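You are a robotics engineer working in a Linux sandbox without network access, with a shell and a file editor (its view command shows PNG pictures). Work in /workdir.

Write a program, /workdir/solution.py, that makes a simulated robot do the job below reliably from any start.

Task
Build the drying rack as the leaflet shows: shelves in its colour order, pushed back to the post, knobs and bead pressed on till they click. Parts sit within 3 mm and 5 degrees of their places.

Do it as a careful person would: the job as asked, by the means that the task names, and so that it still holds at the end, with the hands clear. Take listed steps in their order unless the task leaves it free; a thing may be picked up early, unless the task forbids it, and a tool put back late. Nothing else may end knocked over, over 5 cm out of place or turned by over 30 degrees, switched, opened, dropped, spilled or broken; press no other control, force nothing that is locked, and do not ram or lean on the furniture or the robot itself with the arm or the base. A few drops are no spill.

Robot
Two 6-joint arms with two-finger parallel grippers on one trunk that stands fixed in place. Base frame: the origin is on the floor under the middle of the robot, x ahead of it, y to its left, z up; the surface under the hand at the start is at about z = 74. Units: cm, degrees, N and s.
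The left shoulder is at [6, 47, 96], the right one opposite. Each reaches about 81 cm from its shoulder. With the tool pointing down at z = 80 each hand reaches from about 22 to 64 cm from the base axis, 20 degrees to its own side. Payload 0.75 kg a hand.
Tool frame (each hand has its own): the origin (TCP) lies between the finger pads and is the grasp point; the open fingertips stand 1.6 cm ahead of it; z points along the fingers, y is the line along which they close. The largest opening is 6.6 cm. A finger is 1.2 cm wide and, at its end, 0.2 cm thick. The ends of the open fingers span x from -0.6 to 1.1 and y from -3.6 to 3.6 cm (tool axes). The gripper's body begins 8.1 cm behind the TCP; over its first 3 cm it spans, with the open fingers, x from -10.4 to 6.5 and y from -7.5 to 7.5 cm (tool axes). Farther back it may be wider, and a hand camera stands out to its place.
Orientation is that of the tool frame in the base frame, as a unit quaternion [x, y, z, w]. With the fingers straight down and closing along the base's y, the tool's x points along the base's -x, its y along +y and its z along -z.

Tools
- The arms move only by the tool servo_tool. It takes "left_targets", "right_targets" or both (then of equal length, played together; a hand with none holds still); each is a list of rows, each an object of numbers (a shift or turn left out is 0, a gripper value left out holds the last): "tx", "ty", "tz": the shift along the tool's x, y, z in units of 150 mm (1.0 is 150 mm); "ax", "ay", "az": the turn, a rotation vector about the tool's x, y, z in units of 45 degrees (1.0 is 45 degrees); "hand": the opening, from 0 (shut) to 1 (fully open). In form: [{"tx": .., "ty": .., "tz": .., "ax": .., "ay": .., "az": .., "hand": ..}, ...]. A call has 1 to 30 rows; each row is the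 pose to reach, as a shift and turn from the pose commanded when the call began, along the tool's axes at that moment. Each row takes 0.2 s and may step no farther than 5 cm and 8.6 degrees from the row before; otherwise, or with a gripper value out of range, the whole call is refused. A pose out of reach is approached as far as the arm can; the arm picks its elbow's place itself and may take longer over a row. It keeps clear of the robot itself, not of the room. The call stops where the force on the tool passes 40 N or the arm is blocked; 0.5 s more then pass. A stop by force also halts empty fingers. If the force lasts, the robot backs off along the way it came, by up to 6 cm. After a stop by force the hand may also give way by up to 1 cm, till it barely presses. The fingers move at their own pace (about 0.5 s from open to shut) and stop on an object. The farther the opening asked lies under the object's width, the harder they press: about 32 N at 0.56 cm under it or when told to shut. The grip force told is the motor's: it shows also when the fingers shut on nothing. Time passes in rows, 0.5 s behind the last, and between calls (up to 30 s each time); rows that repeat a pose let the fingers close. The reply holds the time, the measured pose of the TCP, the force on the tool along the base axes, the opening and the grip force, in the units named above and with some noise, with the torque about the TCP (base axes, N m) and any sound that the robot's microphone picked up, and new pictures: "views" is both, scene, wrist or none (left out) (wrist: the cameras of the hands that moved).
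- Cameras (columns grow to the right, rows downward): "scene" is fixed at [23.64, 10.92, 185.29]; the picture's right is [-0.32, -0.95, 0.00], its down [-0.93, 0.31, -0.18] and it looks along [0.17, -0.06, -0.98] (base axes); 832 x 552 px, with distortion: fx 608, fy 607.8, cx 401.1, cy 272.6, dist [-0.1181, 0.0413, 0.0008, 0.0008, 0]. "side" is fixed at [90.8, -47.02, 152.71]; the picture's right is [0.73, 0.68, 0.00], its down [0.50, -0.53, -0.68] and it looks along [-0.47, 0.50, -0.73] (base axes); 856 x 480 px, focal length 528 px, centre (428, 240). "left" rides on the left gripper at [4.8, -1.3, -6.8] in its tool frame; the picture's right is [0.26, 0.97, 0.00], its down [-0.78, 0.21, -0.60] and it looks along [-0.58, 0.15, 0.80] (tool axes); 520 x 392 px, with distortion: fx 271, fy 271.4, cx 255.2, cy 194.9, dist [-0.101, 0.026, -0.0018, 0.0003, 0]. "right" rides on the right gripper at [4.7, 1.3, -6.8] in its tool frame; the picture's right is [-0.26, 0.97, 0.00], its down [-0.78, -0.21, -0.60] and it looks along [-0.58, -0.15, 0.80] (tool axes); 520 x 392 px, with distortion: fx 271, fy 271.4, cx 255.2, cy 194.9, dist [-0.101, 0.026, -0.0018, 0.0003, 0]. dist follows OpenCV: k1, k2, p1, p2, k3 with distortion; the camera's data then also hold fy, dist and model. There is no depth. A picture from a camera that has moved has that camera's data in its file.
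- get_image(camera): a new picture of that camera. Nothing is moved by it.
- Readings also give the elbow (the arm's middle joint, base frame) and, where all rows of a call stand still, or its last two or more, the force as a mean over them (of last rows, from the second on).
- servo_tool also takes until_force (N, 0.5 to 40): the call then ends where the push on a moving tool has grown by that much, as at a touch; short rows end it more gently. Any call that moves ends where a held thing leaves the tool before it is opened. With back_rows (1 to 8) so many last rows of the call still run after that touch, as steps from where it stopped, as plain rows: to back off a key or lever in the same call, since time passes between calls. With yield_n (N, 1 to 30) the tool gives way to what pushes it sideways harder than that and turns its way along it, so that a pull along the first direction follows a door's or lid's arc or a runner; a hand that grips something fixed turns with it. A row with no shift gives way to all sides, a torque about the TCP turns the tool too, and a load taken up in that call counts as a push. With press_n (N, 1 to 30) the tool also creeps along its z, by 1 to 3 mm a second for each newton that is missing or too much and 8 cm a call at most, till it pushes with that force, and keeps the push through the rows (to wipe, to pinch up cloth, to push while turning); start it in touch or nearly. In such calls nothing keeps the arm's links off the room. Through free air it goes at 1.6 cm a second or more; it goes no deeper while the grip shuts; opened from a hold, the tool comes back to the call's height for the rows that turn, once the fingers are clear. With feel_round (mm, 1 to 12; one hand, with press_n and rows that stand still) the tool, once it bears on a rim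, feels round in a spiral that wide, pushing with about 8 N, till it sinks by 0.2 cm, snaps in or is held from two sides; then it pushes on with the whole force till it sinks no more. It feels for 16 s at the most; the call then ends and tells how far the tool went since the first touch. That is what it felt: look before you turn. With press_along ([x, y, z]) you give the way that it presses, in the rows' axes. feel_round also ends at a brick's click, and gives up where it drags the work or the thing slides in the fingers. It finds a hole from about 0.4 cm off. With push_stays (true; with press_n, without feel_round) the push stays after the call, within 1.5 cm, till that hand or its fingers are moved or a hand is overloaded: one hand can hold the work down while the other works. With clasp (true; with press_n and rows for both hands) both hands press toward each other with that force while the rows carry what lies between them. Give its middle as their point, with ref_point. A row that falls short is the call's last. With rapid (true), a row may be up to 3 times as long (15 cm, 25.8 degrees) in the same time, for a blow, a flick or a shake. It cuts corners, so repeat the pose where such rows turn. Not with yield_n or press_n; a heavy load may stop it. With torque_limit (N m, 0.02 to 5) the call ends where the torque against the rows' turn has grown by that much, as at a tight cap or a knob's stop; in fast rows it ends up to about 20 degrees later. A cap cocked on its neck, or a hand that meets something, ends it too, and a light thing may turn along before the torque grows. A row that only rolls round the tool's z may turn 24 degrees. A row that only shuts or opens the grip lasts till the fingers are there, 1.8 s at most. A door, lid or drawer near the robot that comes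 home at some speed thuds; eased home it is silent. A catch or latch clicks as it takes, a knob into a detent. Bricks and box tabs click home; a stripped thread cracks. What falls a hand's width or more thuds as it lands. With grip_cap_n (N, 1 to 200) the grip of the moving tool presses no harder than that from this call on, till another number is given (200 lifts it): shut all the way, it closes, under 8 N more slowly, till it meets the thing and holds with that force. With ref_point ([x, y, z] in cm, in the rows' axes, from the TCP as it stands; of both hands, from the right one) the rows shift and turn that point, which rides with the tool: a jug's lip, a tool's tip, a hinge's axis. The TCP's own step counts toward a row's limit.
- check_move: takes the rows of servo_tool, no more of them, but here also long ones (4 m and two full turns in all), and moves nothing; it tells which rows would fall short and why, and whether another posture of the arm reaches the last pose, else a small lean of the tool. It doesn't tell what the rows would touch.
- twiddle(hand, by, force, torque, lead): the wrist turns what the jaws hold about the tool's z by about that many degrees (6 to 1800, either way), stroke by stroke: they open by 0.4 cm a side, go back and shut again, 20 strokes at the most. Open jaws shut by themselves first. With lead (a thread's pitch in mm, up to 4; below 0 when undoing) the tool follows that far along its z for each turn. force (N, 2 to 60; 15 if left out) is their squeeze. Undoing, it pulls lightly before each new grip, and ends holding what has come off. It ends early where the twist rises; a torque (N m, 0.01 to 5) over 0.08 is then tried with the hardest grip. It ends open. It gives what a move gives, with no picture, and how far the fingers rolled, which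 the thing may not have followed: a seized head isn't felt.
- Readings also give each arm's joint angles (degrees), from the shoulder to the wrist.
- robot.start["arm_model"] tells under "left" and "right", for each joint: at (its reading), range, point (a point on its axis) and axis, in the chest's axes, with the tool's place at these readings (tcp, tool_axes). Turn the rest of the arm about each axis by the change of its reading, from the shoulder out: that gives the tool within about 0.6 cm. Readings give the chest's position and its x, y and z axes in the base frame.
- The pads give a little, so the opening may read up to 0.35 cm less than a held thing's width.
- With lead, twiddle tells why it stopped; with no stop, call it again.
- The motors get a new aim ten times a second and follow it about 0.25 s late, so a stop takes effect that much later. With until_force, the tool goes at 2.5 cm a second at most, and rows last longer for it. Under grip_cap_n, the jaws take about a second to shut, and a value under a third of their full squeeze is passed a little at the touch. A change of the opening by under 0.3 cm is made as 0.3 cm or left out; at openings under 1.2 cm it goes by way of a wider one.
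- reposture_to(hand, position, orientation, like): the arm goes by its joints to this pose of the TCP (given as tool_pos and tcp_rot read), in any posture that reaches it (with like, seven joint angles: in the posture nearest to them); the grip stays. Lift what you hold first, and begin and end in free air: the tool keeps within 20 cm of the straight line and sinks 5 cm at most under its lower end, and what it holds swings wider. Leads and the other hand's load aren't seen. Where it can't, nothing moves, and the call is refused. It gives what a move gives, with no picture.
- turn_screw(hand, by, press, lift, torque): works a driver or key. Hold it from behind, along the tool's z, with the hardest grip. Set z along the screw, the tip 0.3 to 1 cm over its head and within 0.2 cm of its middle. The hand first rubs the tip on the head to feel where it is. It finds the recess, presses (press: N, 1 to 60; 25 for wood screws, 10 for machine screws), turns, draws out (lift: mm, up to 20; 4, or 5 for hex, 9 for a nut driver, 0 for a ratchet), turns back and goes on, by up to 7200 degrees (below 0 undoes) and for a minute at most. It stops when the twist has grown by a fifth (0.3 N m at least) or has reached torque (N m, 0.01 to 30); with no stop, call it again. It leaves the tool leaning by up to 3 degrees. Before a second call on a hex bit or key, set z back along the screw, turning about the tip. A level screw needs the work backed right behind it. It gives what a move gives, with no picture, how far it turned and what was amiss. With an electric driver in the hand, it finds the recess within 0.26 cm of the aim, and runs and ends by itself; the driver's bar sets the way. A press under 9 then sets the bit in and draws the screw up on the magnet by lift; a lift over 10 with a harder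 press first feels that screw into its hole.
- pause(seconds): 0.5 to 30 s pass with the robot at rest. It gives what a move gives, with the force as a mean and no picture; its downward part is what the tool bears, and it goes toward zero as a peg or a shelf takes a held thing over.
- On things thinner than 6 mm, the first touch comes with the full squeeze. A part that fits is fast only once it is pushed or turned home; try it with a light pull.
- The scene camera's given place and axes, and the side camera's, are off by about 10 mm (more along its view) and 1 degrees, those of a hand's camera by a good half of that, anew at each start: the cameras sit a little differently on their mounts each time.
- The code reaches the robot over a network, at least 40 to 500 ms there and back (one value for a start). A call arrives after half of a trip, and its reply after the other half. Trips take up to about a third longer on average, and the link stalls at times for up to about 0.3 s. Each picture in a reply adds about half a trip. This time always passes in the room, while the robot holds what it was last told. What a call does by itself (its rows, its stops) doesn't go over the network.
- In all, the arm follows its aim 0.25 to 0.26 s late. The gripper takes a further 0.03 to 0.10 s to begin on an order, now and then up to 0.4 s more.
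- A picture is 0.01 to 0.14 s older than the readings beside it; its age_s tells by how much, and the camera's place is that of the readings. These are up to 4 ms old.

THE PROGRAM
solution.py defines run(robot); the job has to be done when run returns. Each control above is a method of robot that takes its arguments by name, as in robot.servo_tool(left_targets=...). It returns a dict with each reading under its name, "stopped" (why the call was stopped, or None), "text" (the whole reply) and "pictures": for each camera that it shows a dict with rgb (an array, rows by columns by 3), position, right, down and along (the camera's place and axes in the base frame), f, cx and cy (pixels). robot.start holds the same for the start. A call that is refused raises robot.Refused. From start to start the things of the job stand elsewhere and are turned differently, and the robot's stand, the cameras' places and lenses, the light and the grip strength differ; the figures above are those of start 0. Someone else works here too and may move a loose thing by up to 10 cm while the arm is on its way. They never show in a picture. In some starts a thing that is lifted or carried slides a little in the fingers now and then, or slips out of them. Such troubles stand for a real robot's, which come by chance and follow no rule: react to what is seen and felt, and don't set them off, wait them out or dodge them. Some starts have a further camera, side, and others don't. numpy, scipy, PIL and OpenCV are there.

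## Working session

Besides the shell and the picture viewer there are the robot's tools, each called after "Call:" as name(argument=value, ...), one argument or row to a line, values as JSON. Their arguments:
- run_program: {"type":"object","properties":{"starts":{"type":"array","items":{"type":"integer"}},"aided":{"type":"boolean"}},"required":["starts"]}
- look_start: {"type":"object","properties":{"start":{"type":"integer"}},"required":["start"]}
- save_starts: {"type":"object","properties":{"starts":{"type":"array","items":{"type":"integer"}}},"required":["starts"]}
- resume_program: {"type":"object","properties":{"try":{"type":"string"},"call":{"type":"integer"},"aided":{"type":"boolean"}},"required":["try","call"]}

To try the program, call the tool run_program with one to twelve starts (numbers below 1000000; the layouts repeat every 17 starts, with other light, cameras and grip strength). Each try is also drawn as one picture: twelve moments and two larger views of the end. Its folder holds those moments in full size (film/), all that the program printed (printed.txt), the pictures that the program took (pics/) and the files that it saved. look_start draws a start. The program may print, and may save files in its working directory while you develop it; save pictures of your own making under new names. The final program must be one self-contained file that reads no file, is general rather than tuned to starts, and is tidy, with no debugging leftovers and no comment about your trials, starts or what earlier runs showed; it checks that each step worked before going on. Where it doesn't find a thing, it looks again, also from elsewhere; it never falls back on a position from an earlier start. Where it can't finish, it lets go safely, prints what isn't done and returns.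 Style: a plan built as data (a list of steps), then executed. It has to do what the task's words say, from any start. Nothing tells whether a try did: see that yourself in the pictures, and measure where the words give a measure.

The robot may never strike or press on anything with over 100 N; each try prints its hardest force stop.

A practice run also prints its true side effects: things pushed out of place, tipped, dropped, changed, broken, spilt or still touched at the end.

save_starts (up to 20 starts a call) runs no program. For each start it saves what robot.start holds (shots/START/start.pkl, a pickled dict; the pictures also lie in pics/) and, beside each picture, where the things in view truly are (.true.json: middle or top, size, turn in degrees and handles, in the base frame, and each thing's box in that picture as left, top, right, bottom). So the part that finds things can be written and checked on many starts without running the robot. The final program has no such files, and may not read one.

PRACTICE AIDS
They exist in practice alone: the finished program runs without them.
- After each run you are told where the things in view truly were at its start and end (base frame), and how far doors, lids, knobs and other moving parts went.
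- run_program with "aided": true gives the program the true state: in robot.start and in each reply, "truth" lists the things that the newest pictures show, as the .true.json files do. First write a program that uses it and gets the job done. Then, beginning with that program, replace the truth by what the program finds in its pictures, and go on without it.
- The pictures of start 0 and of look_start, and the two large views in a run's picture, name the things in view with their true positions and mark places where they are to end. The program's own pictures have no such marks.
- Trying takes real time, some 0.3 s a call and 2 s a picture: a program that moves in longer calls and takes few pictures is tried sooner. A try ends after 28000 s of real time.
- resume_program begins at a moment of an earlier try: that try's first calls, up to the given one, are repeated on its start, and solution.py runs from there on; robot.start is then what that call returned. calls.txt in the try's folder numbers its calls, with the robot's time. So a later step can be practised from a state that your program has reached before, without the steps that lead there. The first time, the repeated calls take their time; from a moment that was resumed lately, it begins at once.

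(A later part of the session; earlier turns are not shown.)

```bash
cd /workdir; cat src/i_eyes.py src/e_parts.py
```

```text
# ------------------------------------------------------------------- seeing

SURE, FAINT = 0.5, 0.38
SHIFTED = spread((0.7, 0.7, 0.15), (2, 2, 7))
SLIPPED = spread((0.9, 0.05, 1.1), (1.5, 8, 1.5))


class Eyes:
    """Fits the things' shapes to pictures and tells the belief."""

    def __init__(self, robot, belief, arms):
        self.robot, self.belief, self.arms = robot, belief, arms
        self.to_tool, self.details, self.joined, self.gains = {}, {}, {}, {}
        self.slack = {"base": spread((0.7, 0.7, 0.01), (0.05, 0.05, 7)),
                      **{board: spread((0.5, 0.5, 0.03), (0.1, 0.1, 2)) for board in BOARDS}}
        for camera, picture in robot.start["pictures"].items():
            if camera in SIDE:
                self.to_tool[camera] = inv(camera_pose(picture)) @ tool_of(robot.start, camera)
                mount = find_mount(camera, [(View(picture), arms.opening[camera])])[0]
                belief.put(camera + " camera", mount, spread((0.03, 0.03, 0.06), 0.25), camera)
            else:
                T = camera_pose(picture)
                axes = twice(T[:3, :3])
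                belief.put(camera + " camera", T, axes @ spread((1.0, 1.0, 1.8), 1.0) @ axes.T)

    def picture(self, camera):
        reply = self.robot.get_image(camera=camera)
        picture = reply["pictures"][camera]
        self.arms.listen(reply)
        if camera in SIDE:
            self.arms.read_tool(camera, camera_pose(picture) @ self.to_tool[camera], self.belief.joints[camera])
        return View(picture, self.gains.get(camera, 1.0))

    def balance(self, camera, view, board):
        """Learn a camera's colour cast from a grey board."""
        P = apply(self.belief.pose(board, camera + " camera"), [(x, y, BOARD) for x in range(-13, 14) for y in range(-14, 15)])
        rgb = sample(view.image, view.project(P)[None])[0][view.shows(P)]
        casts = tint(rgb) - TINTS["board"]
        casts = casts[(np.linalg.norm(casts, axis=1) < 0.3) & (rgb[:, 1] > 50)]
        if len(casts) > 60:
            self.gains[camera] = view.gains * np.exp(-1.15 * np.insert(np.median(casts, 0), 1, 0))

    def screens(self, camera, members):
        """What may stand between a camera and some things."""
        belief, found = self.belief, []
        back = inv(belief.pose(camera + " camera"))
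        for hand in SIDE:
            if hand == camera:
                found += finger_screens(belief.local[hand + " camera"], self.arms.opening[hand])
            else:
                found.append((arm_boxes(hand, self.arms.posture(hand), self.arms.opening[hand]), back, 0.1))
        return found + [(kind.shape, back @ belief.pose(other), -0.04) for other, kind in KINDS.items()
                        if other in belief.local and other not in (*members, *BOARDS)]

    def members(self, name):
        """The thing and the parts that are fast on it, with their poses on it."""
        return {name: np.eye(4), **self.joined.get(name, {})}

    def model(self, camera, name):
        """The edges of a thing with all that is joined to it, or of a detail, and what may hide them from a camera."""
        members, *within = self.details.get(name) or [self.members(name)]
        return Group([(KINDS[other].shape, T) for other, T in members.items()], *within), self.screens(camera, members)

    def mind(self, detail, name, members, middle, reach, cm):
        """Make a frame of the edges within reach of a point of a thing; they may lie so many cm off their place."""
        self.details[detail] = members, middle, reach
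        self.belief.put(detail, np.eye(4), spread(cm, 0.001), name)

    def in_fingers(self, name, cov):
        """The covariance of a held thing's pose that comes of its moving about the fingertips."""
        arm = lever(self.belief.local[name][:3, 3] - FINGERTIP)
        return arm @ cov @ arm.T

    def verdicts(self, camera, *names):
        """Take a picture, and tell for each thing what is seen of it."""
        view = self.picture(camera)
        return {name: self.see(camera, view, name) for name in names}

    def look(self, camera, *names):
        """Take a picture, and tell which of the things it shows where they are thought to be, or near there."""
        return {name for name, seen in self.verdicts(camera, *names).items() if seen}

    def see(self, camera, view, name):
        """True if the thing is found, False if it is missing, None if too little of it can be seen."""
        belief, eye = self.belief, camera + " camera"
        prior, doubt = belief.pose(name, eye), belief.doubt(name, eye)
        axes = twice(belief.pose(belief.parent[name], eye)[:3, :3])
        held = belief.parent[name] in SIDE
        slack = self.in_fingers(name, SLIPPED) if held else self.slack.get(name, SHIFTED)
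        (shape, screens), within = self.model(camera, name), name in self.details
        cov = doubt + spread(0.06, 0.2 if within else 0.5)
        match = fit_shape(view, shape, prior, cov, screens)
        if match is None:
            return None
        across = belief.holder(name) not in (None, camera)
        bold = not within and len(match.points) > 35 and not (across and is_small(name))
        if bold and match.support < SURE + (0 if across else 0.25 if held else 0.12):
            wide = doubt + axes @ slack @ axes.T
            other = fit_shape(view, shape, prior, wide, screens)
            if other is not None and other.support > match.support + (0.2 if across else 0.08) and len(other.points) > 30:
                match, cov = other, wide
        noise, back = self.noise(view, match), twice(match.pose[:3, :3].T)
        seen = belief.likeness(name, eye, back @ noise @ back.T)
        damp = np.linalg.inv(np.eye(6) + match.information @ noise * 0.16)
        information, doubt = damp @ match.information, belief.doubt(seen, eye)
        pull = damp @ ((match.information + np.linalg.inv(cov)) @ offset(prior, match.pose)
                       - match.information @ offset(prior, belief.pose(seen, eye)))
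        surprise = pull @ np.linalg.lstsq(information + information @ doubt @ information, pull, rcond=1e-9)[0]
        trace("see", camera, name, view, match, prior, surprise)
        if match.support < (FAINT if surprise < 25 else SURE + 0.15 * across if bold else np.inf):
            return None if surprise < 8 and match.support > 0.75 * FAINT else False
        if surprise > 25:
            belief.loosen(name, slack)
        belief.learn(eye, seen, information, pull)
        if name in BOARDS:
            self.balance(camera, view, name)
        return True

    @staticmethod
    def noise(view, match):
        """How far off a match may be because a picture shows edges a little beside the shape's."""
        middle = match.points.mean(0)
        far, sight = norm(middle), unit(middle)
        aside = match.points - np.outer(match.points @ sight, sight)
        _, sizes, ways = np.linalg.svd(aside / np.sqrt(len(aside)), full_matrices=False)
        size = match.points.std(0).sum() * 0.8
        wide, thin = (0.012 + 0.25 * far / view.focal[0]) / np.clip([size, 1.8 * sizes[1]], 0.2, size)
        axes = lever(match.pose[:3, 3] - middle) @ twice(frame((0, 0, 0), sight, ways[0])[:3, :3])
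        across = 0.008 + 0.0006 * far
        return axes @ spread((across, across, far * (thin + 0.001)), 0.08 + 0.6 * np.array([thin, thin, wide]) / DEG) @ axes.T


def trace(*what):
    pass
# ------------------------------------------------------------------ the kit
# The rack's frame is that of its base: x to the right, y to the back, z up from the base's top.

TABLE = 74.0
BOARD, BOARD_HALF = 0.6, (15.0, 16.5)
BASE = (8.8, 7.6, 2.0)
SLOT_X, SLOT_Y, POST_Y = 6.1, -0.8, 5.63
TENON, PANEL_TOP, EAR_HOLE, EAR_TOP = 1.6, 15.0, 18.2, 19.9
PLATE = 0.43
RAILS = [1.28 + 3.5 * level for level in range(4)]
POST = (0.595, 15.0)
POST_DEPTH = 1.8
ROD_HEAD, ROD_LENGTH, ROD_TIP = 1.7, 14.7, 1.0
SHELF_HALF, SHELF_HIGH, TONGUE_END, PEG_Y, PEG_TOP = 5.75, 0.82, -10.32, -8.84, 1.77
KNOB = (1.05, 0.9)
BEAD = (1.1, 1.0)


@dataclass
class Grip:
    """The tool's pose in a thing's frame, the width between the fingers, and how much it is disliked."""
    tool: np.ndarray
    width: float
    cost: float


@dataclass
class Kind:
    """What is known of a sort of thing: turns are the ways in which it is like itself, rests those in which it can lie."""
    shape: Shape
    boxes: Boxes
    grips: list = ()
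    turns: list = (np.eye(4),)
    rests: list = (np.eye(4),)


def grips(point, across, way, width, tilts, cost=0.0, flips=(1, -1)):
    """Pinches whose fingertips reach a point along a way, tilted about the line between them."""
    found = []
    for tilt in tilts:
        tip = np.array(point, float) - np.multiply(way, 0.49 * abs(math.sin(tilt * DEG)))
        for flip in flips:
            tool = frame(tip, rot(np.multiply(across, tilt * DEG)) @ way, np.multiply(across, flip))
            found.append(Grip(tool @ shift(-0.38, 0, -TIP), width, cost + (tilt / 45) ** 2))
    return found


SPINS = [turn(EZ, a * DEG) for a in range(0, 360, 15)]
LYING = turn(EX, 90 * DEG)
UPSIDE_DOWN = turn(EX, np.pi)
LEANING = shift(z=1.0) @ turn(EX, 58.6 * DEG)


def base_kind():
    x, y, high = BASE
    a, b, front, back = SLOT_X - 0.483, SLOT_X + 0.483, SLOT_Y - 3.04, SLOT_Y + 3.04
    spans = [(-x, x, -y, front, -high, 0), (-x, x, back, y, -high, 0), (-a, a, front, back, -high, 0),
             (b, x, front, back, -high, 0), (-x, -b, front, back, -high, 0)]
    shape = Shape([box(*s) for s in spans], rims=[((0, POST_Y, 0), EZ, 0.615)])
    walls = [g for side in (-1, 1)
             for g in grips((side * (b + x) / 2, SLOT_Y, -0.85), EX, -EZ, x - b, range(-45, 46, 15))]
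    return Kind(shape, Boxes.of((-x, x, -y, y, -high, 0)), walls, rests=[shift(z=high)])


def panel_kind(inward):
    """A side panel whose rails lie toward +x (inward 1) or -x."""
    t, face = PLATE, inward * (PLATE + 0.8)
    ear = Solid([(a * (t - c), b * (1.6 - c), z) for a in (-1, 1) for b in (-1, 1)
                 for c, z in ((0, PANEL_TOP), (0, EAR_TOP - 0.2), (0.18, EAR_TOP))])
    rails = [Solid([(x, y, top - down) for x in (inward * t, face)
                    for y, down in ((-5.5, 0.7), (-5.5, 0.3), (-4.85, 0), (5.5, 0), (5.5, 0.7))]) for top in RAILS]
    plate, tenon = (-t, t, -5.5, 5.5, 0, PANEL_TOP), (-t, t, -2.98, 2.98, -TENON, 0)
    foot = Solid([(a * (t - c), b * (2.98 - c), z) for a in (-1, 1) for b in (-1, 1)
                  for c, z in ((0, 0), (0, 0.2 - TENON), (0.18, -TENON))])
    shape = Shape([box(*plate), foot, ear] + rails, rims=[((x, 0, EAR_HOLE), EX, 0.58) for x in (-t, t)])
    boxes = Boxes.of(plate, tenon, (-t, t, -1.6, 1.6, PANEL_TOP, EAR_TOP),
                     *[(inward * t, face, -5.5, 5.5, top - 0.7, top) for top in RAILS])
    pinches = grips((0, 0, EAR_HOLE - 1.9), EX, -EZ, 2 * t, range(-50, 51, 10))
    for grip in pinches:
        foot_in_view = -0.1 < grip.tool[2, 0] < 0.4
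        grip.cost += 0.0 if foot_in_view else 0.8
    return Kind(shape, boxes, pinches, rests=[shift(z=t) @ turn(EY, -inward * 90 * DEG)])


def post_kind():
    r, length = POST
    pinches = [g for deep, cost in ((2.4, 0.0), (1.2, 0.5))
               for g in grips((0, 0, length - deep), EX, -EZ, 2 * r, range(0, 57, 8), cost)]
    return Kind(Shape([drum(r, 0, length, bevel=0.1)]), Boxes.of((-r, r, -r, r, 0, length)), pinches, SPINS,
                [shift(z=r) @ LYING])


def yoke_kind():
    a, b, h = SLOT_X - 0.5, SLOT_X + 0.5, PLATE
    spans = [(-8, 8, -2.6, -1.64, -h, h), (-8, 8, 1.64, 2.6, -h, h), (-a, a, -1.64, 1.64, -h, h),
             (b, 8, -1.64, 1.64, -h, h), (-8, -b, -1.64, 1.64, -h, h)]
    pinches = [g for x in (0, 4) for deep, cost in ((0.25, 0.0), (-0.14, 0.8))
               for g in grips((x, 0, -h - deep), EY, -EZ, 5.2, range(-40, 41, 10), cost + 0.2 * x)]
    return Kind(Shape([box(*s) for s in spans]), Boxes.of((-8, 8, -2.6, 2.6, -h, h)), pinches,
                [np.eye(4), turn(EZ, np.pi), UPSIDE_DOWN, turn(EY, np.pi)], [shift(z=h)])


def rod_kind():
    """The rod lies along z, with the underside of its head at the origin."""
    shape = Shape([drum(1.095, -ROD_HEAD, 0, bevel=0.2), drum(0.495, 0, ROD_LENGTH - ROD_TIP),
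                   drum(0.376, ROD_LENGTH - ROD_TIP, ROD_LENGTH, bevel=0.1)])
    boxes = Boxes.of((-1, 1, -1, 1, -ROD_HEAD, 0), (-0.47, 0.47, -0.47, 0.47, 0, ROD_LENGTH))
    return Kind(shape, boxes, grips((0, -0.7, -0.85), EX, -EY, 2.11, range(-50, 11, 10), flips=(1,)), SPINS,
                [shift(z=1.1) @ turn(EX, 92.5 * DEG)])


def shelf_kind():
    w, l, h = 5.555, SHELF_HALF, SHELF_HIGH
    inner = l - 0.94
    back = Solid([(a * (w - dx), l - dy, z) for a in (-1, 1) for z in (0, h)
                  for dx, dy in ((0, 0.94), (0, 0.475), (0.41, 0))])
    outline = [(1.69, -l)] + [(0.94 + 0.75 * math.cos(a), TONGUE_END + 0.75 - 0.75 * math.sin(a))
                              for a in np.arange(4) * np.pi / 6]
    solids = [box(-w, w, -l, -inner, 0, h), back, box(-w, 0.97 - w, -inner, inner, 0, h),
              box(w - 0.97, w, -inner, inner, 0, h), drum(0.39, h, PEG_TOP, 0, PEG_Y),
              Solid([(a * x, y, z) for x, y in outline for a in (-1, 1) for z in (0, h)])]
    solids += [box(k * 1.71 - 0.54, k * 1.71 + 0.54, -inner, inner, 0, 0.33) for k in range(-2, 3)]
    boxes = Boxes.of((-w, w, -l, l, 0, h), (-1.69, 1.69, TONGUE_END, -l, 0, h),
                     (-0.39, 0.39, PEG_Y - 0.39, PEG_Y + 0.39, h, PEG_TOP))
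    pinches = [g for y, cost in ((-8.8, 0.0), (-7.5, 0.1))
               for g in grips((0, y, 0.12), EX, -EZ, 3.38, (-16, -8, 0, 4, 8, 12, 16, 24, 32), cost)]
    return Kind(Shape(solids), boxes, pinches)


def knob_kind():
    """The knob stands along z with its hole below."""
    r, h = KNOB
    pinches = (grips((0, 0, 0.4 - h), EX, -EZ, 2 * r, (0, 10, 20, 30, 40, 48))
               + grips((0, 0, h - 0.4), EX, EZ, 2 * r, (40, 50)))
    return Kind(Shape([drum(r, -h, h, bevel=0.2)]), Boxes.of((-r, r, -r, r, -h, h)), pinches, SPINS,
                [shift(z=h), shift(z=r) @ LYING, shift(z=h) @ UPSIDE_DOWN])


def bead_kind():
    """The bead's hole opens toward -z."""
    r, h = BEAD
    return Kind(Shape([drum(r, -h, h, bevel=0.2)], rims=[((0, 0, -h), EZ, 0.5)]), Boxes.of((-r, r, -r, r, -h, h)),
                grips((0, -0.42, 0.1), EX, -EY, 2 * r, (-45, 0, 20, 30, 38, 45)), SPINS,
                [shift(z=r) @ LYING, shift(z=h), shift(z=h) @ UPSIDE_DOWN])


def board_kind(side):
    """A board that the kit is laid out on, with the holders of its parts."""
    (w, l), x = BOARD_HALF, -12.5 * side
    span = (-w, w, -l, l, 0, BOARD)
    holders = [(x - 1.6, x + 1.6, 5.2, 14.8, 0, 2.2)] + {
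        1: [(10, 13, 5, 8, 0, 2.0), (-0.5, 0.5, 11.3, 14.9, 0, 2.0), (6.5, 7.5, 11.3, 14.9, 0, 2.0)],
        -1: [(-5.2, -4.2, 10.4, 15.2, 0, 1.5), (0.2, 1.2, 10.4, 15.2, 0, 1.5), (-12.4, -10.6, 4.8, 7.4, 0, 0.95)]}[side]
    return Kind(Shape([box(*span)]), Boxes.of(span, *holders))


def leaflet_kind():
    """The leaflet leans on its stand, with the middle of its lower edge over the origin."""
    corners = apply(LEANING, [(-21, 0, 0), (21, 0, 0), (21, 29.7, 0), (-21, 29.7, 0)])
    shape = Shape([], lines=zip(corners, np.roll(corners, 1, 0)), blank=[Solid([*corners, *corners + EY * 0.2])])
    return Kind(shape, Boxes.join([Boxes.of((-21, 21, 0, 29.7, -3, 0), margin=1.0).at(LEANING), Boxes.of((-21, 21, 9, 20, 0, 16))]))


TINTS = {"blue": (-0.35, 0.44), "green": (-0.55, -0.5), "yellow": (0.2, -0.95), "red": (0.97, -0.08), "bead": (0.29, 0.56),
         "base": (0.28, -0.37), "rod": (0.28, -0.37), "post": (0.24, -0.35), "panel": (0.2, -0.33), "yoke": (0.03, -0.05),
         "board": (-0.03, -0.06), "table": (0.16, -0.29)}
COLOURS = ("blue", "green", "yellow", "red")
COLOURED = [colour + sort for colour in COLOURS for sort in (" shelf", " knob")]
BOARDS = ("left board", "right board")
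HOLDERS = {"left panel": ("left board", shift(-12.5, 10, BOARD + TENON)), "post": ("left board", shift(11.5, 6.5, BOARD)),
           "rod": ("left board", frame((-3.32, 13.1, 2.1), EX, EZ)), "right panel": ("right board", shift(12.5, 10, BOARD + TENON)),
           "yoke": ("right board", shift(-2, 12.8, 2.03)), "bead": ("right board", frame((-11.5, 6.1, 1.7), EX, EZ))}
SOCKETS = {"left panel": TENON, "right panel": TENON, "post": 1.4}
SHELF_KIND, KNOB_KIND = shelf_kind(), knob_kind()
KINDS = {"base": base_kind(), "left panel": panel_kind(1), "right panel": panel_kind(-1), "post": post_kind(),
         "yoke": yoke_kind(), "rod": rod_kind(), "bead": bead_kind(),
         "left board": board_kind(1), "right board": board_kind(-1), "leaflet": leaflet_kind(),
         **{c + " shelf": SHELF_KIND for c in COLOURS}, **{c + " knob": KNOB_KIND for c in COLOURS}}
```

```bash
cd /workdir; cat src/j_find.py src/l_seek.py src/c_hand.py
```

```text
# ------------------------------------------------------------------ finding

CELL = 0.2
SQUARES = np.dstack(np.meshgrid(np.arange(22, 92, CELL), np.arange(-76, 76, CELL), indexing="ij"))
FACING = -90 * DEG
ICONS = [(-7.8, 17.0, 0), (5.7, 17.0, 0), (19.2, 17.0, 0), (-7.8, 8.4, 0)]


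def tint(rgb):
    """A colour apart from its brightness: its red and its blue against its green."""
    level = np.log(rgb + 12.0)
    return level[..., [0, 2]] - level[..., [1]]


def alike(rgb, name):
    """How near colours are to a thing's, from 0 to 1. Paint keeps its hue in any light, but not its depth."""
    wanted = next(np.array(TINTS[word]) for word in name.split() if word in TINTS)
    (a, b), depth = unit(wanted), norm(wanted)
    along, across = np.moveaxis(tint(rgb) @ np.float32([[a, -b], [b, a]]), -1, 0)
    if depth > 0.55:
        width = (0.04 + 0.11 * np.abs(along)) * (1.0 if "yellow" in name else 1.4)
        near = np.clip(4 * (along / depth - 0.35), 0, 1) * np.exp(-0.5 * (across / width) ** 2)
    else:
        near = np.exp(-0.5 * (((along - depth) / (0.08 + 0.2 * depth)) ** 2 + (across / (0.08 + 0.1 * depth)) ** 2))
    return near.astype(np.float32)


def is_small(name):
    return KINDS[name].shape.radius < 2


def plan_of(view, camera, height):
    """A picture redrawn as a plan of the table at some height; it is black where the picture ends."""
    P = apply(inv(camera), np.dstack([SQUARES, np.full(SQUARES.shape[:2], height)]))
    return View({"rgb": sample(view.rgb, view.project(P)) * view.shows(P)[..., None], "f": 1, "cx": 0, "cy": 0})


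def from_above(shape, rest):
    """The level edges of a lying shape as seen from above, their tangents, and points spread over its top."""
    eye = apply(inv(rest), EZ * 500)
    points, tangents = shape.outline(eye)
    seen = np.flatnonzero(~shape.hides(eye, points, -0.025) & (np.abs(tangents @ rest[2, :3]) < 0.5))
    seen = seen[::len(seen) // 110 + 1]
    corners = apply(rest, shape.corners)
    inner = np.random.default_rng(0).uniform(corners.min(0), corners.max(0), (400, 3)) * [1, 1, 0] - EZ
    inner = inner[shape.hides(eye, apply(inv(rest), inner), -0.1)][:40]
    return apply(rest, points[seen]), tangents[seen] @ rest[:3, :3].T, inner


def peaks(scores, count, apart):
    """The places in a map of the highest scores that lie so many cells apart."""
    scores = scores.copy()
    for _ in range(count):
        i, j = np.unravel_index(scores.argmax(), scores.shape)
        yield i, j
        scores[max(i - apart, 0):i + apart + 1, max(j - apart, 0):j + apart + 1] = -np.inf


def sweep_outline(view, camera, name, rest, yaws, count):
    """Slide a lying thing's outline and colour over the table: the best scores, with its poses over the floor."""
    shape, pad = KINDS[name].shape, 130
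    points, tangents, inner = from_above(shape, rest)
    middle = np.r_[apply(rest, shape.centre)[:2], np.median(points[:, 2])]
    height = TABLE + middle[2] + (0 if name in BOARDS else BOARD / 2)
    plan = plan_of(view, camera, height)
    maps = np.concatenate([plan.edge_map(2) / len(points), [alike(plan.image, name) * plan.rgb.any(2) / len(inner)]])
    maps = np.pad(maps, ((0, 0), (pad, pad), (pad, pad)))
    maps = {(i, j): maps[:, i::2, j::2].copy() for i in (0, 1) for j in (0, 1)}
    rows, columns = SQUARES[::2, ::2].shape[:2]
    best, turned = np.zeros((2, rows, columns), np.float32)
    for yaw in np.arange(*yaws, 0.5 / shape.radius):
        R = about(2, yaw)
        bins = np.round((np.pi - yaw - np.arctan2(tangents[:, 1], tangents[:, 0])) / np.pi * View.BINS).astype(int) % View.BINS
        cells = np.round((np.r_[points, inner] - middle) @ R[:2].T / CELL).astype(int) + pad
        sums = np.zeros((2, rows, columns), np.float32)
        for k, (i, j) in zip([*bins, *[View.BINS] * len(inner)], cells):
            sums[k // View.BINS] += maps[i % 2, j % 2][k, i // 2:i // 2 + rows, j // 2:j // 2 + columns]
        total = sums[0] * np.sqrt(sums[1])
        turned[total > best] = yaw
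        best = np.maximum(best, total)
    return [(best[i, j], flat(*SQUARES[2 * i, 2 * j], 0, turned[i, j]) @ moved(rest, -middle * [1, 1, 0]))
            for i, j in peaks(best, count, int(shape.radius))]


def sweep_colour(view, camera, name, count):
    """Search the table for a lone spot of a thing's colour: the best scores, with its poses over the floor."""
    near = alike(plan_of(view, camera, TABLE + 1.3).image, name)
    x, y = np.mgrid[-14:15, -14:15] * CELL
    far, bearing = np.hypot(x, y), np.arctan2(y, x)
    sectors = [(far > 2.0) & (far < 2.7) & (np.cos(bearing - a * DEG) > 0.87) for a in range(0, 360, 45)]
    core, *around = [cv2.filter2D(near, -1, mask / mask.sum()) for mask in [far < 0.95, *sectors]]
    scores = cv2.GaussianBlur(core - 0.6 * np.max(around, 0) - np.mean(around, 0), (0, 0), 1.0)
    return [(scores[i, j], shift(*SQUARES[i, j]) @ KINDS[name].rests[0]) for i, j in peaks(scores, count, 9)]


def sweep_leaflet(view, camera):
    """The pose at which the leaflet's rim is brightest against what lies round it."""
    sheet = KINDS["leaflet"].shape
    points, tangents = sheet.points[::20], sheet.tangents[::20]
    outward = np.cross(LEANING[:3, 2], tangents)
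    white = np.log(cv2.GaussianBlur(cv2.dilate(view.image.min(2), np.ones((3, 3))), (0, 0), 1.5) + 12)
    grid = np.array([(x, y, TABLE) for x in np.arange(54, 84, 1.2) for y in np.arange(-36, 36, 1.2)])
    best = (-np.inf, None)
    for yaw in FACING + np.arange(-39, 40, 3) * DEG:
        rims = [apply(inv(camera), grid[:, None] + (points + outward * side) @ about(2, yaw).T) for side in (-1.0, 1.5)]
        inside, outside = [sample(white, view.project(P)) for P in rims]
        seen = view.shows(rims[1])
        scores = (np.clip(inside - outside, -0.35, 0.35) * seen).sum(1) / np.sqrt(seen.sum(1) + 10)
        if scores.max() > best[0]:
            best = scores.max(), flat(*grid[scores.argmax()], yaw)
    return best[1]


def colour_order(view, leaflet):
    """The colours of the knobs in the leaflet's steps, whose pose in the camera's frame is given; None if unclear."""
    patch = np.array([(x, y, 0) for x in np.linspace(-1, 1, 9) for y in np.linspace(-1, 1, 9)])
    P = apply(leaflet @ LEANING, np.array(ICONS)[:, None] + patch)
    if not view.shows(P).all():
        return None
    rgb = sample(view.image, view.project(P))
    scores = {colour: np.sort(alike(rgb, colour))[:, -12:].mean(1) for colour in COLOURS}
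    ranked = sorted((sum(scores[c][k] for k, c in enumerate(order)), order) for order in itertools.permutations(COLOURS))
    trace("note", "order %s %.2f" % (ranked[-1][1], ranked[-1][0] - ranked[-2][0]))
    return ranked[-1][1] if ranked[-1][0] > ranked[-2][0] + 0.3 else None


def clutter_in(view, camera):
    """The middles of the squares of the table, 4 cm wide, that something with a colour and a pattern of its own covers."""
    plan = plan_of(view, camera, TABLE + 4)
    seen, tints = plan.rgb.any(2), tint(plan.image)
    bare = np.median(tints[seen & (alike(plan.image, "table") > 0.3)], axis=0)
    other = cv2.blur(((np.linalg.norm(tints - bare, axis=2) > 0.11) & seen).astype(np.float32), (20, 20))
    pattern = cv2.blur(plan.edge_map(1).max(0), (30, 30))
    rows, columns = np.nonzero(((other > 0.5) & (pattern > 0.2))[10::20, 10::20])
    return np.c_[SQUARES[10::20, 10::20][rows, columns], np.full(len(rows), TABLE + 4)]


def overlap(view, name, T):
    """How well a small part's outline covers the patch of its colour, from 0 to 1; T is its pose in the camera's frame."""
    corners = view.project(apply(T, KINDS[name].shape.corners))
    hull = ConvexHull(corners).equations
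    grid = corners.mean(0) + np.dstack(np.mgrid[-20:21, -20:21]) * np.ptp(corners, axis=0).max() / 24
    inside = (grid @ hull[:, :2].T + hull[:, 2]).max(-1) < 0
    near = np.minimum(2 * alike(sample(view.image, grid), name), 1)
    return (near * inside).sum() / np.maximum(near, inside).sum()


def hole_shows(view, name, T):
    """Whether the end of a round part that faces the camera has a hole."""
    out = circle(1.0)[0]
    face = EZ * KINDS[name].shape.corners[:, 2].max() * np.sign(inv(T)[2, 3])
    core, ring = [sample(view.image, view.project(apply(T, face + out * r))[None])[0].sum(1) for r in (0.2, 0.68)]
    trace("hole", view, name, T, np.percentile(core, 30) / np.median(ring))
    return np.percentile(core, 30) < 0.7 * np.median(ring)
# ------------------------------------------------------- looking for things

LOOKOUTS = [(x, y * side, TABLE) for y in (14, 44) for x in (40, 60) for side in SIDE.values()]
GUESSED = spread((0.4, 0.4, 0.6), (3, 3, 2.5))
LIES = [np.eye(3)] + [about(2, yaw * DEG) @ about(0, tilt * DEG) for tilt, step in ((22, 60), (90, 15))
                      for yaw in range(0, 360 if tilt < 90 else 180, step)]


class Seeker(Hands):
    """Finds things: at the start, and when they have been moved or have fallen."""

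    def __init__(self, robot):
        super().__init__(robot)
        self.overhead = [camera for camera in ("scene", "side") if camera in robot.start["pictures"]]
        self.decoys, self.lost, self.unexamined = [], set(), set()

    def free_hands(self, point):
        """The hands that hold nothing, the nearest to a point first."""
        return sorted((hand for hand in SIDE if not self.held(hand)), key=lambda hand: norm(point - shoulder(hand)))

    def stand_aside(self):
        for hand in self.free_hands(np.zeros(3)):
            self.rest(hand, ASIDE)

    def approach(self, points, far, way=None):
        """Bring some hand's camera to where it sees the points, and tell which."""
        for hand in self.free_hands(np.reshape(points, (-1, 3)).mean(0)):
            self.make_way(hand, [pose(np.reshape(points, (-1, 3)).mean(0) + EZ * far / 2, UPSIDE_DOWN[:3, :3])])
            if self.watch(hand, points, far, way):
                return hand
        return None

    def pictures(self, *places):
        """Pictures to search: from above with the arms aside, then from the hands, over some places and all about."""
        for camera in self.overhead * 2:
            self.stand_aside()
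            yield camera, self.eyes.picture(camera)
        for place in (*places, *LOOKOUTS):
            hand = self.approach(np.array(place), 28, -EZ)
            if hand:
                yield hand, self.eyes.picture(hand)

    def guesses(self, camera, view, name):
        """Where a picture may show a thing that lies about: how likely each pose is, and the pose."""
        eye, kind = self.belief.pose(camera + " camera"), KINDS[name]
        if name == "leaflet":
            return [(1.0, sweep_leaflet(view, eye))]
        if name in BOARDS:
            found = sweep_outline(view, eye, name, np.eye(4), (FACING - 0.5, FACING + 0.5), 6)
            return [(score, moved(T, EZ * TABLE)) for score, T in found if T[1, 3] * SIDE[name.split()[0]] > 0]
        if is_small(name):
            found = sweep_colour(view, eye, name, 8)
        else:
            flip = shift(*kind.shape.centre) @ turn(EX if name == "rod" else EZ, np.pi) @ shift(*-kind.shape.centre)
            found = [(score, T @ other) for rest in kind.rests for score, T in sweep_outline(view, eye, name, rest, (0, 2 * np.pi), 4)
                     for other in ([np.eye(4), flip] if name in ("base", "rod") else [np.eye(4)])]
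            if name in HOLDERS:
                found.append((0.4, moved(self.belief.pose(HOLDERS[name][0]) @ HOLDERS[name][1], -EZ * (TABLE + BOARD))))
        others = Boxes.join(self.boxes(n) for n in self.things() if n not in BOARDS and not self.belief.rides(n, name)
                            and (not is_small(name) or n == "leaflet" or n.split()[0] == name.split()[0]))
        kept = []
        for score, T in found:
            place = apply(T, kind.shape.centre) * [1, 1, 0]
            place[2] = self.ground(place)
            if not others.hides(eye[:3, 3], place[None], 0.3 * is_small(name))[0]:
                score -= 0.5 * sum(norm((place - decoy)[:2]) < 2.0 for other, decoy in self.decoys if other == name)
                kept.append((score - 0.5 * self.clutter.hides(eye[:3, 3], place[None], 2.0)[0], moved(T, EZ * place[2])))
        return kept

    def spot(self, camera, view, name, least=0.15):
        """Search a picture for a thing, and take it into the belief if it is there."""
        belief, eye = self.belief, camera + " camera"
        found, back, known = self.guesses(camera, view, name), inv(belief.pose(eye)), name in belief.local
        if not is_small(name):
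            axes, (shape, screens) = twice(back[:3, :3]), self.eyes.model(camera, name)
            cov = axes @ GUESSED @ axes.T * (6 if name == "leaflet" else 1)
            found += [(0.4, belief.pose(name))] if known else []
            fits = [(score, fit_shape(view, shape, back @ T, cov, screens)) for score, T in found]
            found = [(score * 0.5 + match.support - 0.65, belief.pose(eye) @ match.pose) for score, match in fits
                     if match is not None and match.support > SURE and len(match.points) > 30 and score > 0.15]
        score, T = max(found, key=lambda item: item[0], default=(-np.inf, None))
        trace("spot", camera, name, sorted([round(float(s), 2) for s, _ in found])[::-1][:3], T)
        if score < least * is_small(name):
            return False
        belief.put(name, back @ T, spread(0.5, 1) if is_small(name) else spread(1.0, 2), eye)
        belief.attach(name, None)
        if name in ("base", "leaflet", *BOARDS):
            level = flat(*T[:2, 3], TABLE + KINDS[name].rests[0][2, 3], yaw_of(T))
            belief.assume(None, name, level, FLAT * (25 if name == "leaflet" else 1))
        elif "shelf" in name and T[2, 3] < TABLE + 2:
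            under = self.ground(apply(T, KINDS[name].shape.corners))
            level = flat(*T[:2, 3], under.max(), yaw_of(T))
            belief.assume(None, name, level, spread((50, 50, 0.08), (1, 1, 500)) * (36 if known else 9 if np.ptp(under) else 1))
        if is_small(name):
            self.unexamined.add(name)
        else:
            self.eyes.see(camera, view, name)
        return True

    def find(self, name):
        """Look for a thing until it is found, first where it last was."""
        last = [apply(self.belief.pose(name), KINDS[name].shape.centre)[:2].tolist() + [TABLE]] if name in self.belief.local else []
        for camera, view in self.pictures(*last):
            if self.spot(camera, view, name) and (self.examine(name) if is_small(name) else not last or self.confirm(name)):
                return
        raise Trouble("the %s cannot be found" % name)

    def locate(self, name):
        """Make sure of how a thing lies, if it has not been seen yet or only from afar."""
        if name not in self.belief.local or (name in self.unexamined and not self.examine(name)):
            self.find(name)

    def confirm(self, name):
        """Look at a thing from near by; False if it is not there."""
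        T, shape = self.belief.pose(name), KINDS[name].shape
        hand = name not in ("leaflet", *BOARDS) and self.approach(apply(T, shape.corners[::len(shape.corners) // 6]), 24)
        if hand and self.eyes.verdicts(hand, name)[name] is False:
            self.decoys.append((name, apply(T, shape.centre)))
            return False
        return True

    def survey(self):
        """See where everything is. Knobs that are hidden now are looked for when their turn comes."""
        belief = self.belief
        self.stand_aside()
        view = self.eyes.picture("scene")
        hidden = [name for name in (*BOARDS, "leaflet", "base", *[colour + " shelf" for colour in COLOURS])
                  if not self.spot("scene", view, name)]
        for name in hidden:
            self.find(name)
        for name, (board, T) in HOLDERS.items():
            belief.put(name, T, spread((0.15, 0.15, 0.05), (0.5, 0.5, 1.5)), board)
            belief.attach(name, None)
        for name in HOLDERS:
            if not is_small(name) and self.eyes.see("scene", view, name) is False:
                belief.loosen(name, SHIFTED)
        self.note_clutter(view)
        for colour in COLOURS:
            self.spot("scene", view, colour + " knob", 0.55)
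        self.fixed = [FURNITURE]
        for hand in SIDE:
            if self.watch(hand, apply(belief.pose("base"), KINDS["base"].shape.corners[::3]), 26):
                self.eyes.look(hand, "base", hand + " board")
            self.rest(hand)

    def review(self):
        """The loose things that a picture from above shows to be gone from their places."""
        self.stand_aside()
        view = self.eyes.picture("scene")
        return [name for name in self.things() if self.belief.parent[name] is None and name != "leaflet"
                and not is_small(name) and "panel" not in name and self.eyes.see("scene", view, name) is False]

    def note_clutter(self, view):
        """Mind what else lies on the table, beyond the boards."""
        eye = self.belief.pose("scene camera")
        places = clutter_in(view, eye)
        left, right = [self.belief.pose(board)[1, 3] for board in BOARDS]
        known = Boxes.join([self.boxes(name) for name in self.things()] + [self.arm(hand) for hand in SIDE])
        places = places[~known.hides(eye[:3, 3], places, 2.0) & (np.abs(places[:, 0] - 55) < 26)
                        & ((places[:, 1] > left + BOARD_HALF[0] + 2) | (places[:, 1] < right - BOARD_HALF[0] - 2))]
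        self.clutter = Boxes.of(*[(x - 2, x + 2, y - 2, y + 2, TABLE, TABLE + 9) for x, y, _ in places])

    def read_leaflet(self):
        """The colours of the shelves from the lowest up."""
        for camera in (*self.overhead, *SIDE):
            if camera in SIDE:
                T = self.belief.pose("leaflet") @ LEANING
                self.rest(OTHER[camera])
                self.watch(camera, apply(T, ICONS), 32, -T[:3, 2])
            view = self.eyes.picture(camera)
            if self.eyes.see(camera, view, "leaflet"):
                order = colour_order(view, self.belief.pose("leaflet", camera + " camera"))
                if order:
                    return order
        raise Trouble("the leaflet cannot be read")

    def close_up(self, name, way):
        """Look at a small round part from near by: for each way that it may lie, how well that fits, and the fit."""
        belief, middle = self.belief, self.belief.pose(name)[:3, 3]
        hand = self.approach(middle + np.array([(0, 0, 0.9), (1, 0, 0), (-1, 0, 0), (0, 1, 0), (0, -1, 0)]), 16, way)
        if not hand:
            return None
        view, eye = self.eyes.picture(hand), hand + " camera"
        self.eyes.see(hand, view, min(BOARDS, key=lambda board: norm(belief.pose(board)[:3, 3] - middle)))
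        spots = [T[:3, 3] + EZ * TABLE for score, T in sweep_colour(view, belief.pose(eye), name, 4) if score > 0.2]
        middle = min(spots, key=lambda spot: norm(spot - middle), default=None)
        if middle is None or norm(middle - belief.pose(name)[:3, 3]) > 5:
            return None
        back, screens = inv(belief.pose(eye)), self.eyes.screens(hand, [name])
        sight = middle + EZ * 0.4 - belief.pose(eye)[:3, 3]
        middle = middle + EZ * 0.4 + sight / sight[2] * (self.ground(middle) - TABLE - 0.3)
        fits = [fit_shape(view, KINDS[name].shape, back @ pose(middle, R), spread(0.3, 5), screens, 2) for R in LIES]
        scores = np.array([(m.support - 0.004 * m.cost + overlap(view, name, m.pose)) / 2 if m else 0 for m in fits])
        trace("note", "fits %s" % scores)
        return (hand, view, scores, fits) if scores.max() > 0.62 else None

    def examine(self, name):
        """See how a small round part lies and at which end its hole is; False if it is not there."""
        belief, looks, way = self.belief, [], -EZ
        axes = np.array(LIES)[:, :, 2]
        for attempt in range(4):
            look = self.close_up(name, way)
            if not look and not looks:
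                self.decoys.append((name, belief.pose(name)[:3, 3]))
                return False
            looks += [look] if look else []
            scores = np.sum([scores for _, _, scores, _ in looks], axis=0) + 0.04 * (axes[:, 2] > 0.99)
            best = scores.argmax()
            slants = [unit(inv(fits[best].pose)[:3, 3])[2] if fits[best] else 0 for *_, fits in looks]
            clearest = np.abs(slants).argmax()
            _, view, _, fits = looks[clearest]
            flip = UPSIDE_DOWN if hole_shows(view, name, fits[best].pose) == (slants[clearest] > 0) else np.eye(4)
            if look and look[3][best]:
                hand, view, _, fits = look
                belief.put(name, fits[best].pose @ flip, spread(0.4, 5), hand + " camera")
                belief.attach(name, None)
                self.settle(name)
                self.eyes.see(hand, view, name)
            lead = scores[best] - scores[np.abs(axes @ axes[best]) < 0.75].max()
            trace("note", "lie %d lead %.2f slant %.2f" % (best, lead, slants[clearest]))
            if abs(slants[clearest]) > 0.55 and lead > 0.05:
                break
            outward = unit((belief.pose(name)[:3, 3] - shoulder(looks[0][0])) * [1, 1, 0])
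            level = axes[best] * np.sign(axes[best] @ outward) if axes[best][2] < 0.5 else outward
            way = 3 * unit(level * (-1) ** attempt - 0.8 * EZ)
        self.unexamined.discard(name)
        self.clutter = self.clutter[np.linalg.norm(self.clutter.centres[:, :2] - belief.pose(name)[:2, 3], axis=1) > 4.5]
        return True

    def settle(self, name):
        """Take it that a small round part lies on the table or a board, unless it is seen well above them."""
        T = self.belief.pose(name)
        upright = abs(T[2, 2]) > 0.7
        rest = self.ground(T[:3, 3]) + KINDS[name].shape.corners[:, 2 if upright else 0].max()
        if T[2, 3] < rest + 1.3:
            level = frame(np.r_[T[:2, 3], rest], EZ * np.sign(T[2, 2]) if upright else T[:3, 2] * [1, 1, 0], T[:3, 1] + 1e-6)
            tilted = gap(T, level)[1] > 12 * DEG
            self.belief.assume(None, name, level, spread((50, 50, 0.3), (8, 8, 500)) if tilted else spread((50, 50, 0.15), (2, 2, 500)))
# ---------------------------------------------------------------- the hand

OPEN = 6.6
TIP = 1.6
CAMERA_MOUNT = {
    "left": pose([4.77, -1.27, -6.85], rot(np.array([-31.0, -23.97, 72.43]) * DEG)),
    "right": pose([4.79, 1.18, -6.88], rot(np.array([-25.55, -33.43, 100.75]) * DEG)),
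}


def finger_point(way, back, edge, outer=0):
    """A point of a shut finger, so far back from its tip, on its -x (0) or +x (1) edge."""
    x = (-0.11 - 0.365 * back, 0.87 + 0.198 * back)[edge]
    return x, way * (0.102 * back + outer * (0.2 + 0.336 * back)), TIP - back


def finger_shape(way):
    wedge = Solid([finger_point(way, b, e, o) for b in (0, 8) for e in (0, 1) for o in (0, 1)], True)
    knuckle = Solid([(x, way * y, z) for x, z in ((1.6, -2.7), (2.3, -3.3), (2.65, -4.2), (2.65, -7), (0, -7))
                     for y in (0.6, 3.0)], True)
    shape = Shape([], lines=[(finger_point(way, 0.15, 0), finger_point(way, 5, 0)),
                             (finger_point(way, 0.15, 1, 1), finger_point(way, 3, 1, 1))]
                  + [(finger_point(way, 0, 0), finger_point(way, 0, 1))] * 2, blank=[wedge, knuckle])
    return shape


FINGERS = {way: finger_shape(way) for way in (-1, 1)}


def finger_screens(mount, opening):
    """The fingers as they stand before a hand's camera."""
    return [(FINGERS[way], inv(mount) @ shift(y=way * opening / 2), 0.12) for way in (-1, 1)]


def finger_boxes(opening):
    spans = []
    for near, far in ((0, 0.4), (0.4, 0.9), (0.9, 1.6), (1.6, 2.6), (2.6, 3.8), (3.8, 5.0), (5.0, 7.0), (7.0, 8.8)):
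        low, high = {7.0: (-2.8, 2.8), 8.8: (-2.2, 2.0)}.get(far, [finger_point(1, far, edge)[0] for edge in (0, 1)])
        inner, outer = finger_point(1, near, 0)[1], min(finger_point(1, far, 0, 1)[1], 2.9)
        spans += [(low, high, way * (opening / 2 + inner), way * (opening / 2 + outer), TIP - far, TIP - near)
                  for way in (-1, 1)]
    return Boxes.of(*spans)


HAND_BODY = Boxes.join([
    Boxes.of((-2.1, 1.6, -7.6, 7.6, -9.7, -7.0), (1.6, 6.5, -2.4, 2.4, -9.0, -6.6), (-4.2, 1.6, -2.6, 2.6, -13.3, -8.0),
             (-7.5, -4.0, -2.2, 2.2, -13.3, -11.2), (-3.8, 3.8, -3.8, 3.8, -22.5, -13.0), margin=0.4),
    Boxes.of((-2.2, 2.2, -2.2, 2.2, -1.2, 1.2), margin=0.4).at(shift(-8.8, 0, -11.2) @ turn(EY, 25 * DEG))])


def link_boxes(hand, postures):
    """The upper arm and the forearm in each of the postures."""
    _, points, directions = chain(hand, np.array(postures))
    along, across = unit(points[:, 2:4] - points[:, 1:3]), directions[:, 1:3]
    axes = np.stack([np.cross(across, along), across, along], -1).reshape(-1, 3, 3)
    halves = np.tile([[4.5, 4.5, 18.5], [3.2, 3.5, 17.5]], (len(postures), 1))
    return Boxes((points[:, 2:4] + points[:, 1:3]).reshape(-1, 3) / 2, axes, halves, np.ones(len(axes)))
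```

```bash
cd /workdir; cat src/g_space.py; cat dev/t75.py; cat dev/t69.py; ls /tmp/st_*
```

```text
# ------------------------------------------------------- room for the arms

PLATFORM = 83.6
FURNITURE = Boxes.join([Boxes.of((18, 110, -90, 90, 60, TABLE)),
                        Boxes.of((-40, 18, -75, 75, 60, PLATFORM), margin=1.3),
                        Boxes.of((-22, -8, -6, 6, 83, 190), margin=1.0)])
POSTURE_LOW = np.array([-120, -70, 22, -168, 10, -171]) * DEG
POSTURE_HIGH = np.array([120, 67, 168, 168, 120, 171]) * DEG
SAFE_GAP = 2.0


def postures_for(hand, poses):
    """Joint angles for tool poses, and whether they keep well within the joints' ranges."""
    q, reached = solve(hand, np.asarray(poses))
    return q, reached & ((q > POSTURE_LOW) & (q < POSTURE_HIGH)).all(-1)


def posture(hand, T):
    q, good = postures_for(hand, T)
    return q if good else None


def line_postures(hand, poses):
    """The postures for lines of tool poses, and whether each can be had, following on those before it."""
    q, good = postures_for(hand, poses)
    good[..., 1:] &= np.abs(np.diff(q, axis=-2)).max(-1) < 2.0
    return q, np.logical_and.accumulate(good, -1)


def strain(q):
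    """How awkward postures are: nearly stretched, near a limit or with the wrist nearly straight."""
    slack = np.minimum(q - POSTURE_LOW, POSTURE_HIGH - q) / (np.array([20, 12, 34, 60, 25, 15]) * DEG)
    return np.maximum(1 - slack, 0) ** 2 @ [1, 1, 7, 1, 2, 1.5] + 0.15 * q[..., 3] ** 2


def arm_boxes(hand, q, opening):
    T = forward(hand, q)
    return Boxes.join([finger_boxes(opening).at(T), HAND_BODY.at(T), link_boxes(hand, [q])])


class Space:
    """What one arm has to keep clear of.

    The fingers may touch the things in touch; load is what rides with the tool, as boxes in its frame.
    """

    def __init__(self, hand, opening, obstacles, touch=(), load=None):
        self.hand, self.fingers, self.load = hand, finger_boxes(opening), load
        self.obstacles = Boxes.join(obstacles)
        self.all = Boxes.join([self.obstacles, *touch])

    def rooms(self, postures):
        """For each posture, how much room is left to the fingers, the hand's body, the links and the load."""
        poses = forward(self.hand, np.array(postures))
        sets = [(self.fingers.at(poses), self.obstacles), (HAND_BODY.at(poses), self.all),
                (link_boxes(self.hand, postures), self.all)]
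        if self.load is not None:
            sets.append((self.load.at(poses), self.all))
        return np.array([boxes.room(others).reshape(len(poses), -1).min(1) for boxes, others in sets])

    def room(self, postures):
        return self.rooms(postures).min(0)

    def route(self, start, goal):
        """Postures from start to goal, such that the straight joint moves between them are clear."""
        rng = np.random.default_rng(0)
        nodes = [start, goal] + [q for end in (start, goal) for q in self.ways_out(end)]
        ends = self.room([start, goal]) - 0.15
        if ends[1] < -0.6:
            return None
        for least, gain, more in ((SAFE_GAP, 0.12, 0), (SAFE_GAP, 0.12, 25), (1.4, 0.05, 25), (0.8, 0, 40)):
            for _ in range(more):
                q = start + (goal - start) * rng.uniform() + rng.normal(size=6) * [0.4, 0.3, 0.3, 0.3, 0.3, 0.5]
                nodes.append(np.clip(q - [0, 0.3, 0, 0, 0, 0], POSTURE_LOW, POSTURE_HIGH))
            free = nodes[:2] + [q for q, room in zip(nodes[2:], self.room(nodes[2:])) if room >= least]

            def clear(i, j):
                size = joint_way(free[i], free[j])
                t = np.linspace(0, 1, int(size / 2.0) + 3)
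                need = np.full(len(t), least)
                for node, way in ((i, t), (j, 1 - t)):
                    if node < 2:
                        need = np.minimum(need, ends[node] + gain * size * way)
                return (self.room(free[i] + t[:, None] * (free[j] - free[i])) >= need).all()

            path = shortest_path(joint_way(np.array(free)[:, None], np.array(free)) + 8, clear)
            if path:
                return [free[i] for i in path]
        return None

    def ways_out(self, q):
        """Postures above, behind and nearer to the shoulder than the given one."""
        T = forward(self.hand, q)
        inward, back = unit((shoulder(self.hand) - T[:3, 3]) * [1, 1, 0]), -T[:3, 2]
        steps = [EZ * 4, EZ * 10, EZ * 18 + inward * 5, back * 3, back * 7, back * 4 + EZ * 3, inward * 8 + EZ * 3,
                 inward * 3 + EZ * 4, inward * 16 + EZ * 12]
        found, good = postures_for(self.hand, moved(T, steps))
        raised = [np.clip(q + np.array([0, -a, a * b, 0, a * (1 - b), 0]) * DEG, POSTURE_LOW, POSTURE_HIGH)
                  for a, b in ((6, 0), (18, 0), (40, 0.4))]
        return list(found[good]) + raised


def joint_way(a, b):
    """About how far the hand goes between two postures."""
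    return np.linalg.norm((a - b) * [50, 50, 42, 22, 24, 15], axis=-1)


def shortest_path(lengths, clear=lambda i, j: True):
    """The shortest chain of nodes from the first to the second whose links are clear, tested as needed."""
    lengths, tested = np.array(lengths, float), set()
    while True:
        far, before = dijkstra(lengths, indices=0, return_predecessors=True)
        if not np.isfinite(far[1]):
            return None
        path = [1]
        while path[0]:
            path.insert(0, before[path[0]])
        for i, j in zip(path, path[1:]):
            if (i, j) not in tested:
                tested.add((i, j))
                if not clear(i, j):
                    lengths[i, j] = lengths[j, i] = np.inf
                    break
        else:
            return path
from rp import *
run,step=sys.argv[1:3]
b,P,R=at(run,step)
s=[s for s in PLAN if short(s)==step][0]
try: s.action(b,*s.arguments)
except Exception as e: print(repr(e))
b.arms.robot=b.eyes.robot=None; b.arms.reply=None; pickle.dump(b,open('/tmp/st_%s.pkl'%run,'wb'))
n='blue shelf'; way=b.way(n); p=apply(b.belief.pose(n),b.seats[n].tail); print('tail',p,'lack',b.lack(n),'base',b.belief.pose('base')[:3,3],yaw_of(b.belief.pose('base'))/DEG+90,b.sites)
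for lean in (0.4,0.3,0.2,0.05):
  tools,tips=pokes(way,lean)
  for d in (2.5,1.5,1.0):
    L=np.stack([moved(tools,p-way*k) for k in (d,0)],1)
    print(lean,d,[round(b.rate(b.space(h,0,[o for o in b.things() if b.belief.rides(o,n)],alone=True),L).min(),1) for h in SIDE],end=' | ')
  print()
from devrun import *
for run in sys.argv[1:]:
    out=[]
    for f in sorted(glob.glob(f'/workdir/runs/{run}/ck_*.pkl'),key=lambda f:int(os.path.basename(f).split('_')[1]))[3:11]:
        b=pickle.load(open(f,'rb')); B=b.belief.pose('base'); out.append('%s %.1f %.1f %.0f'%(os.path.basename(f)[7:12],*B[:2,3],yaw_of(B)/DEG+90))
    print(run,[(s*[1,1,57.3]+[0,0,90]).round(1).tolist() for s in b.sites],'; '.join(out))
/tmp/st_041_start79.pkl
/tmp/st_041_start85.pkl
```

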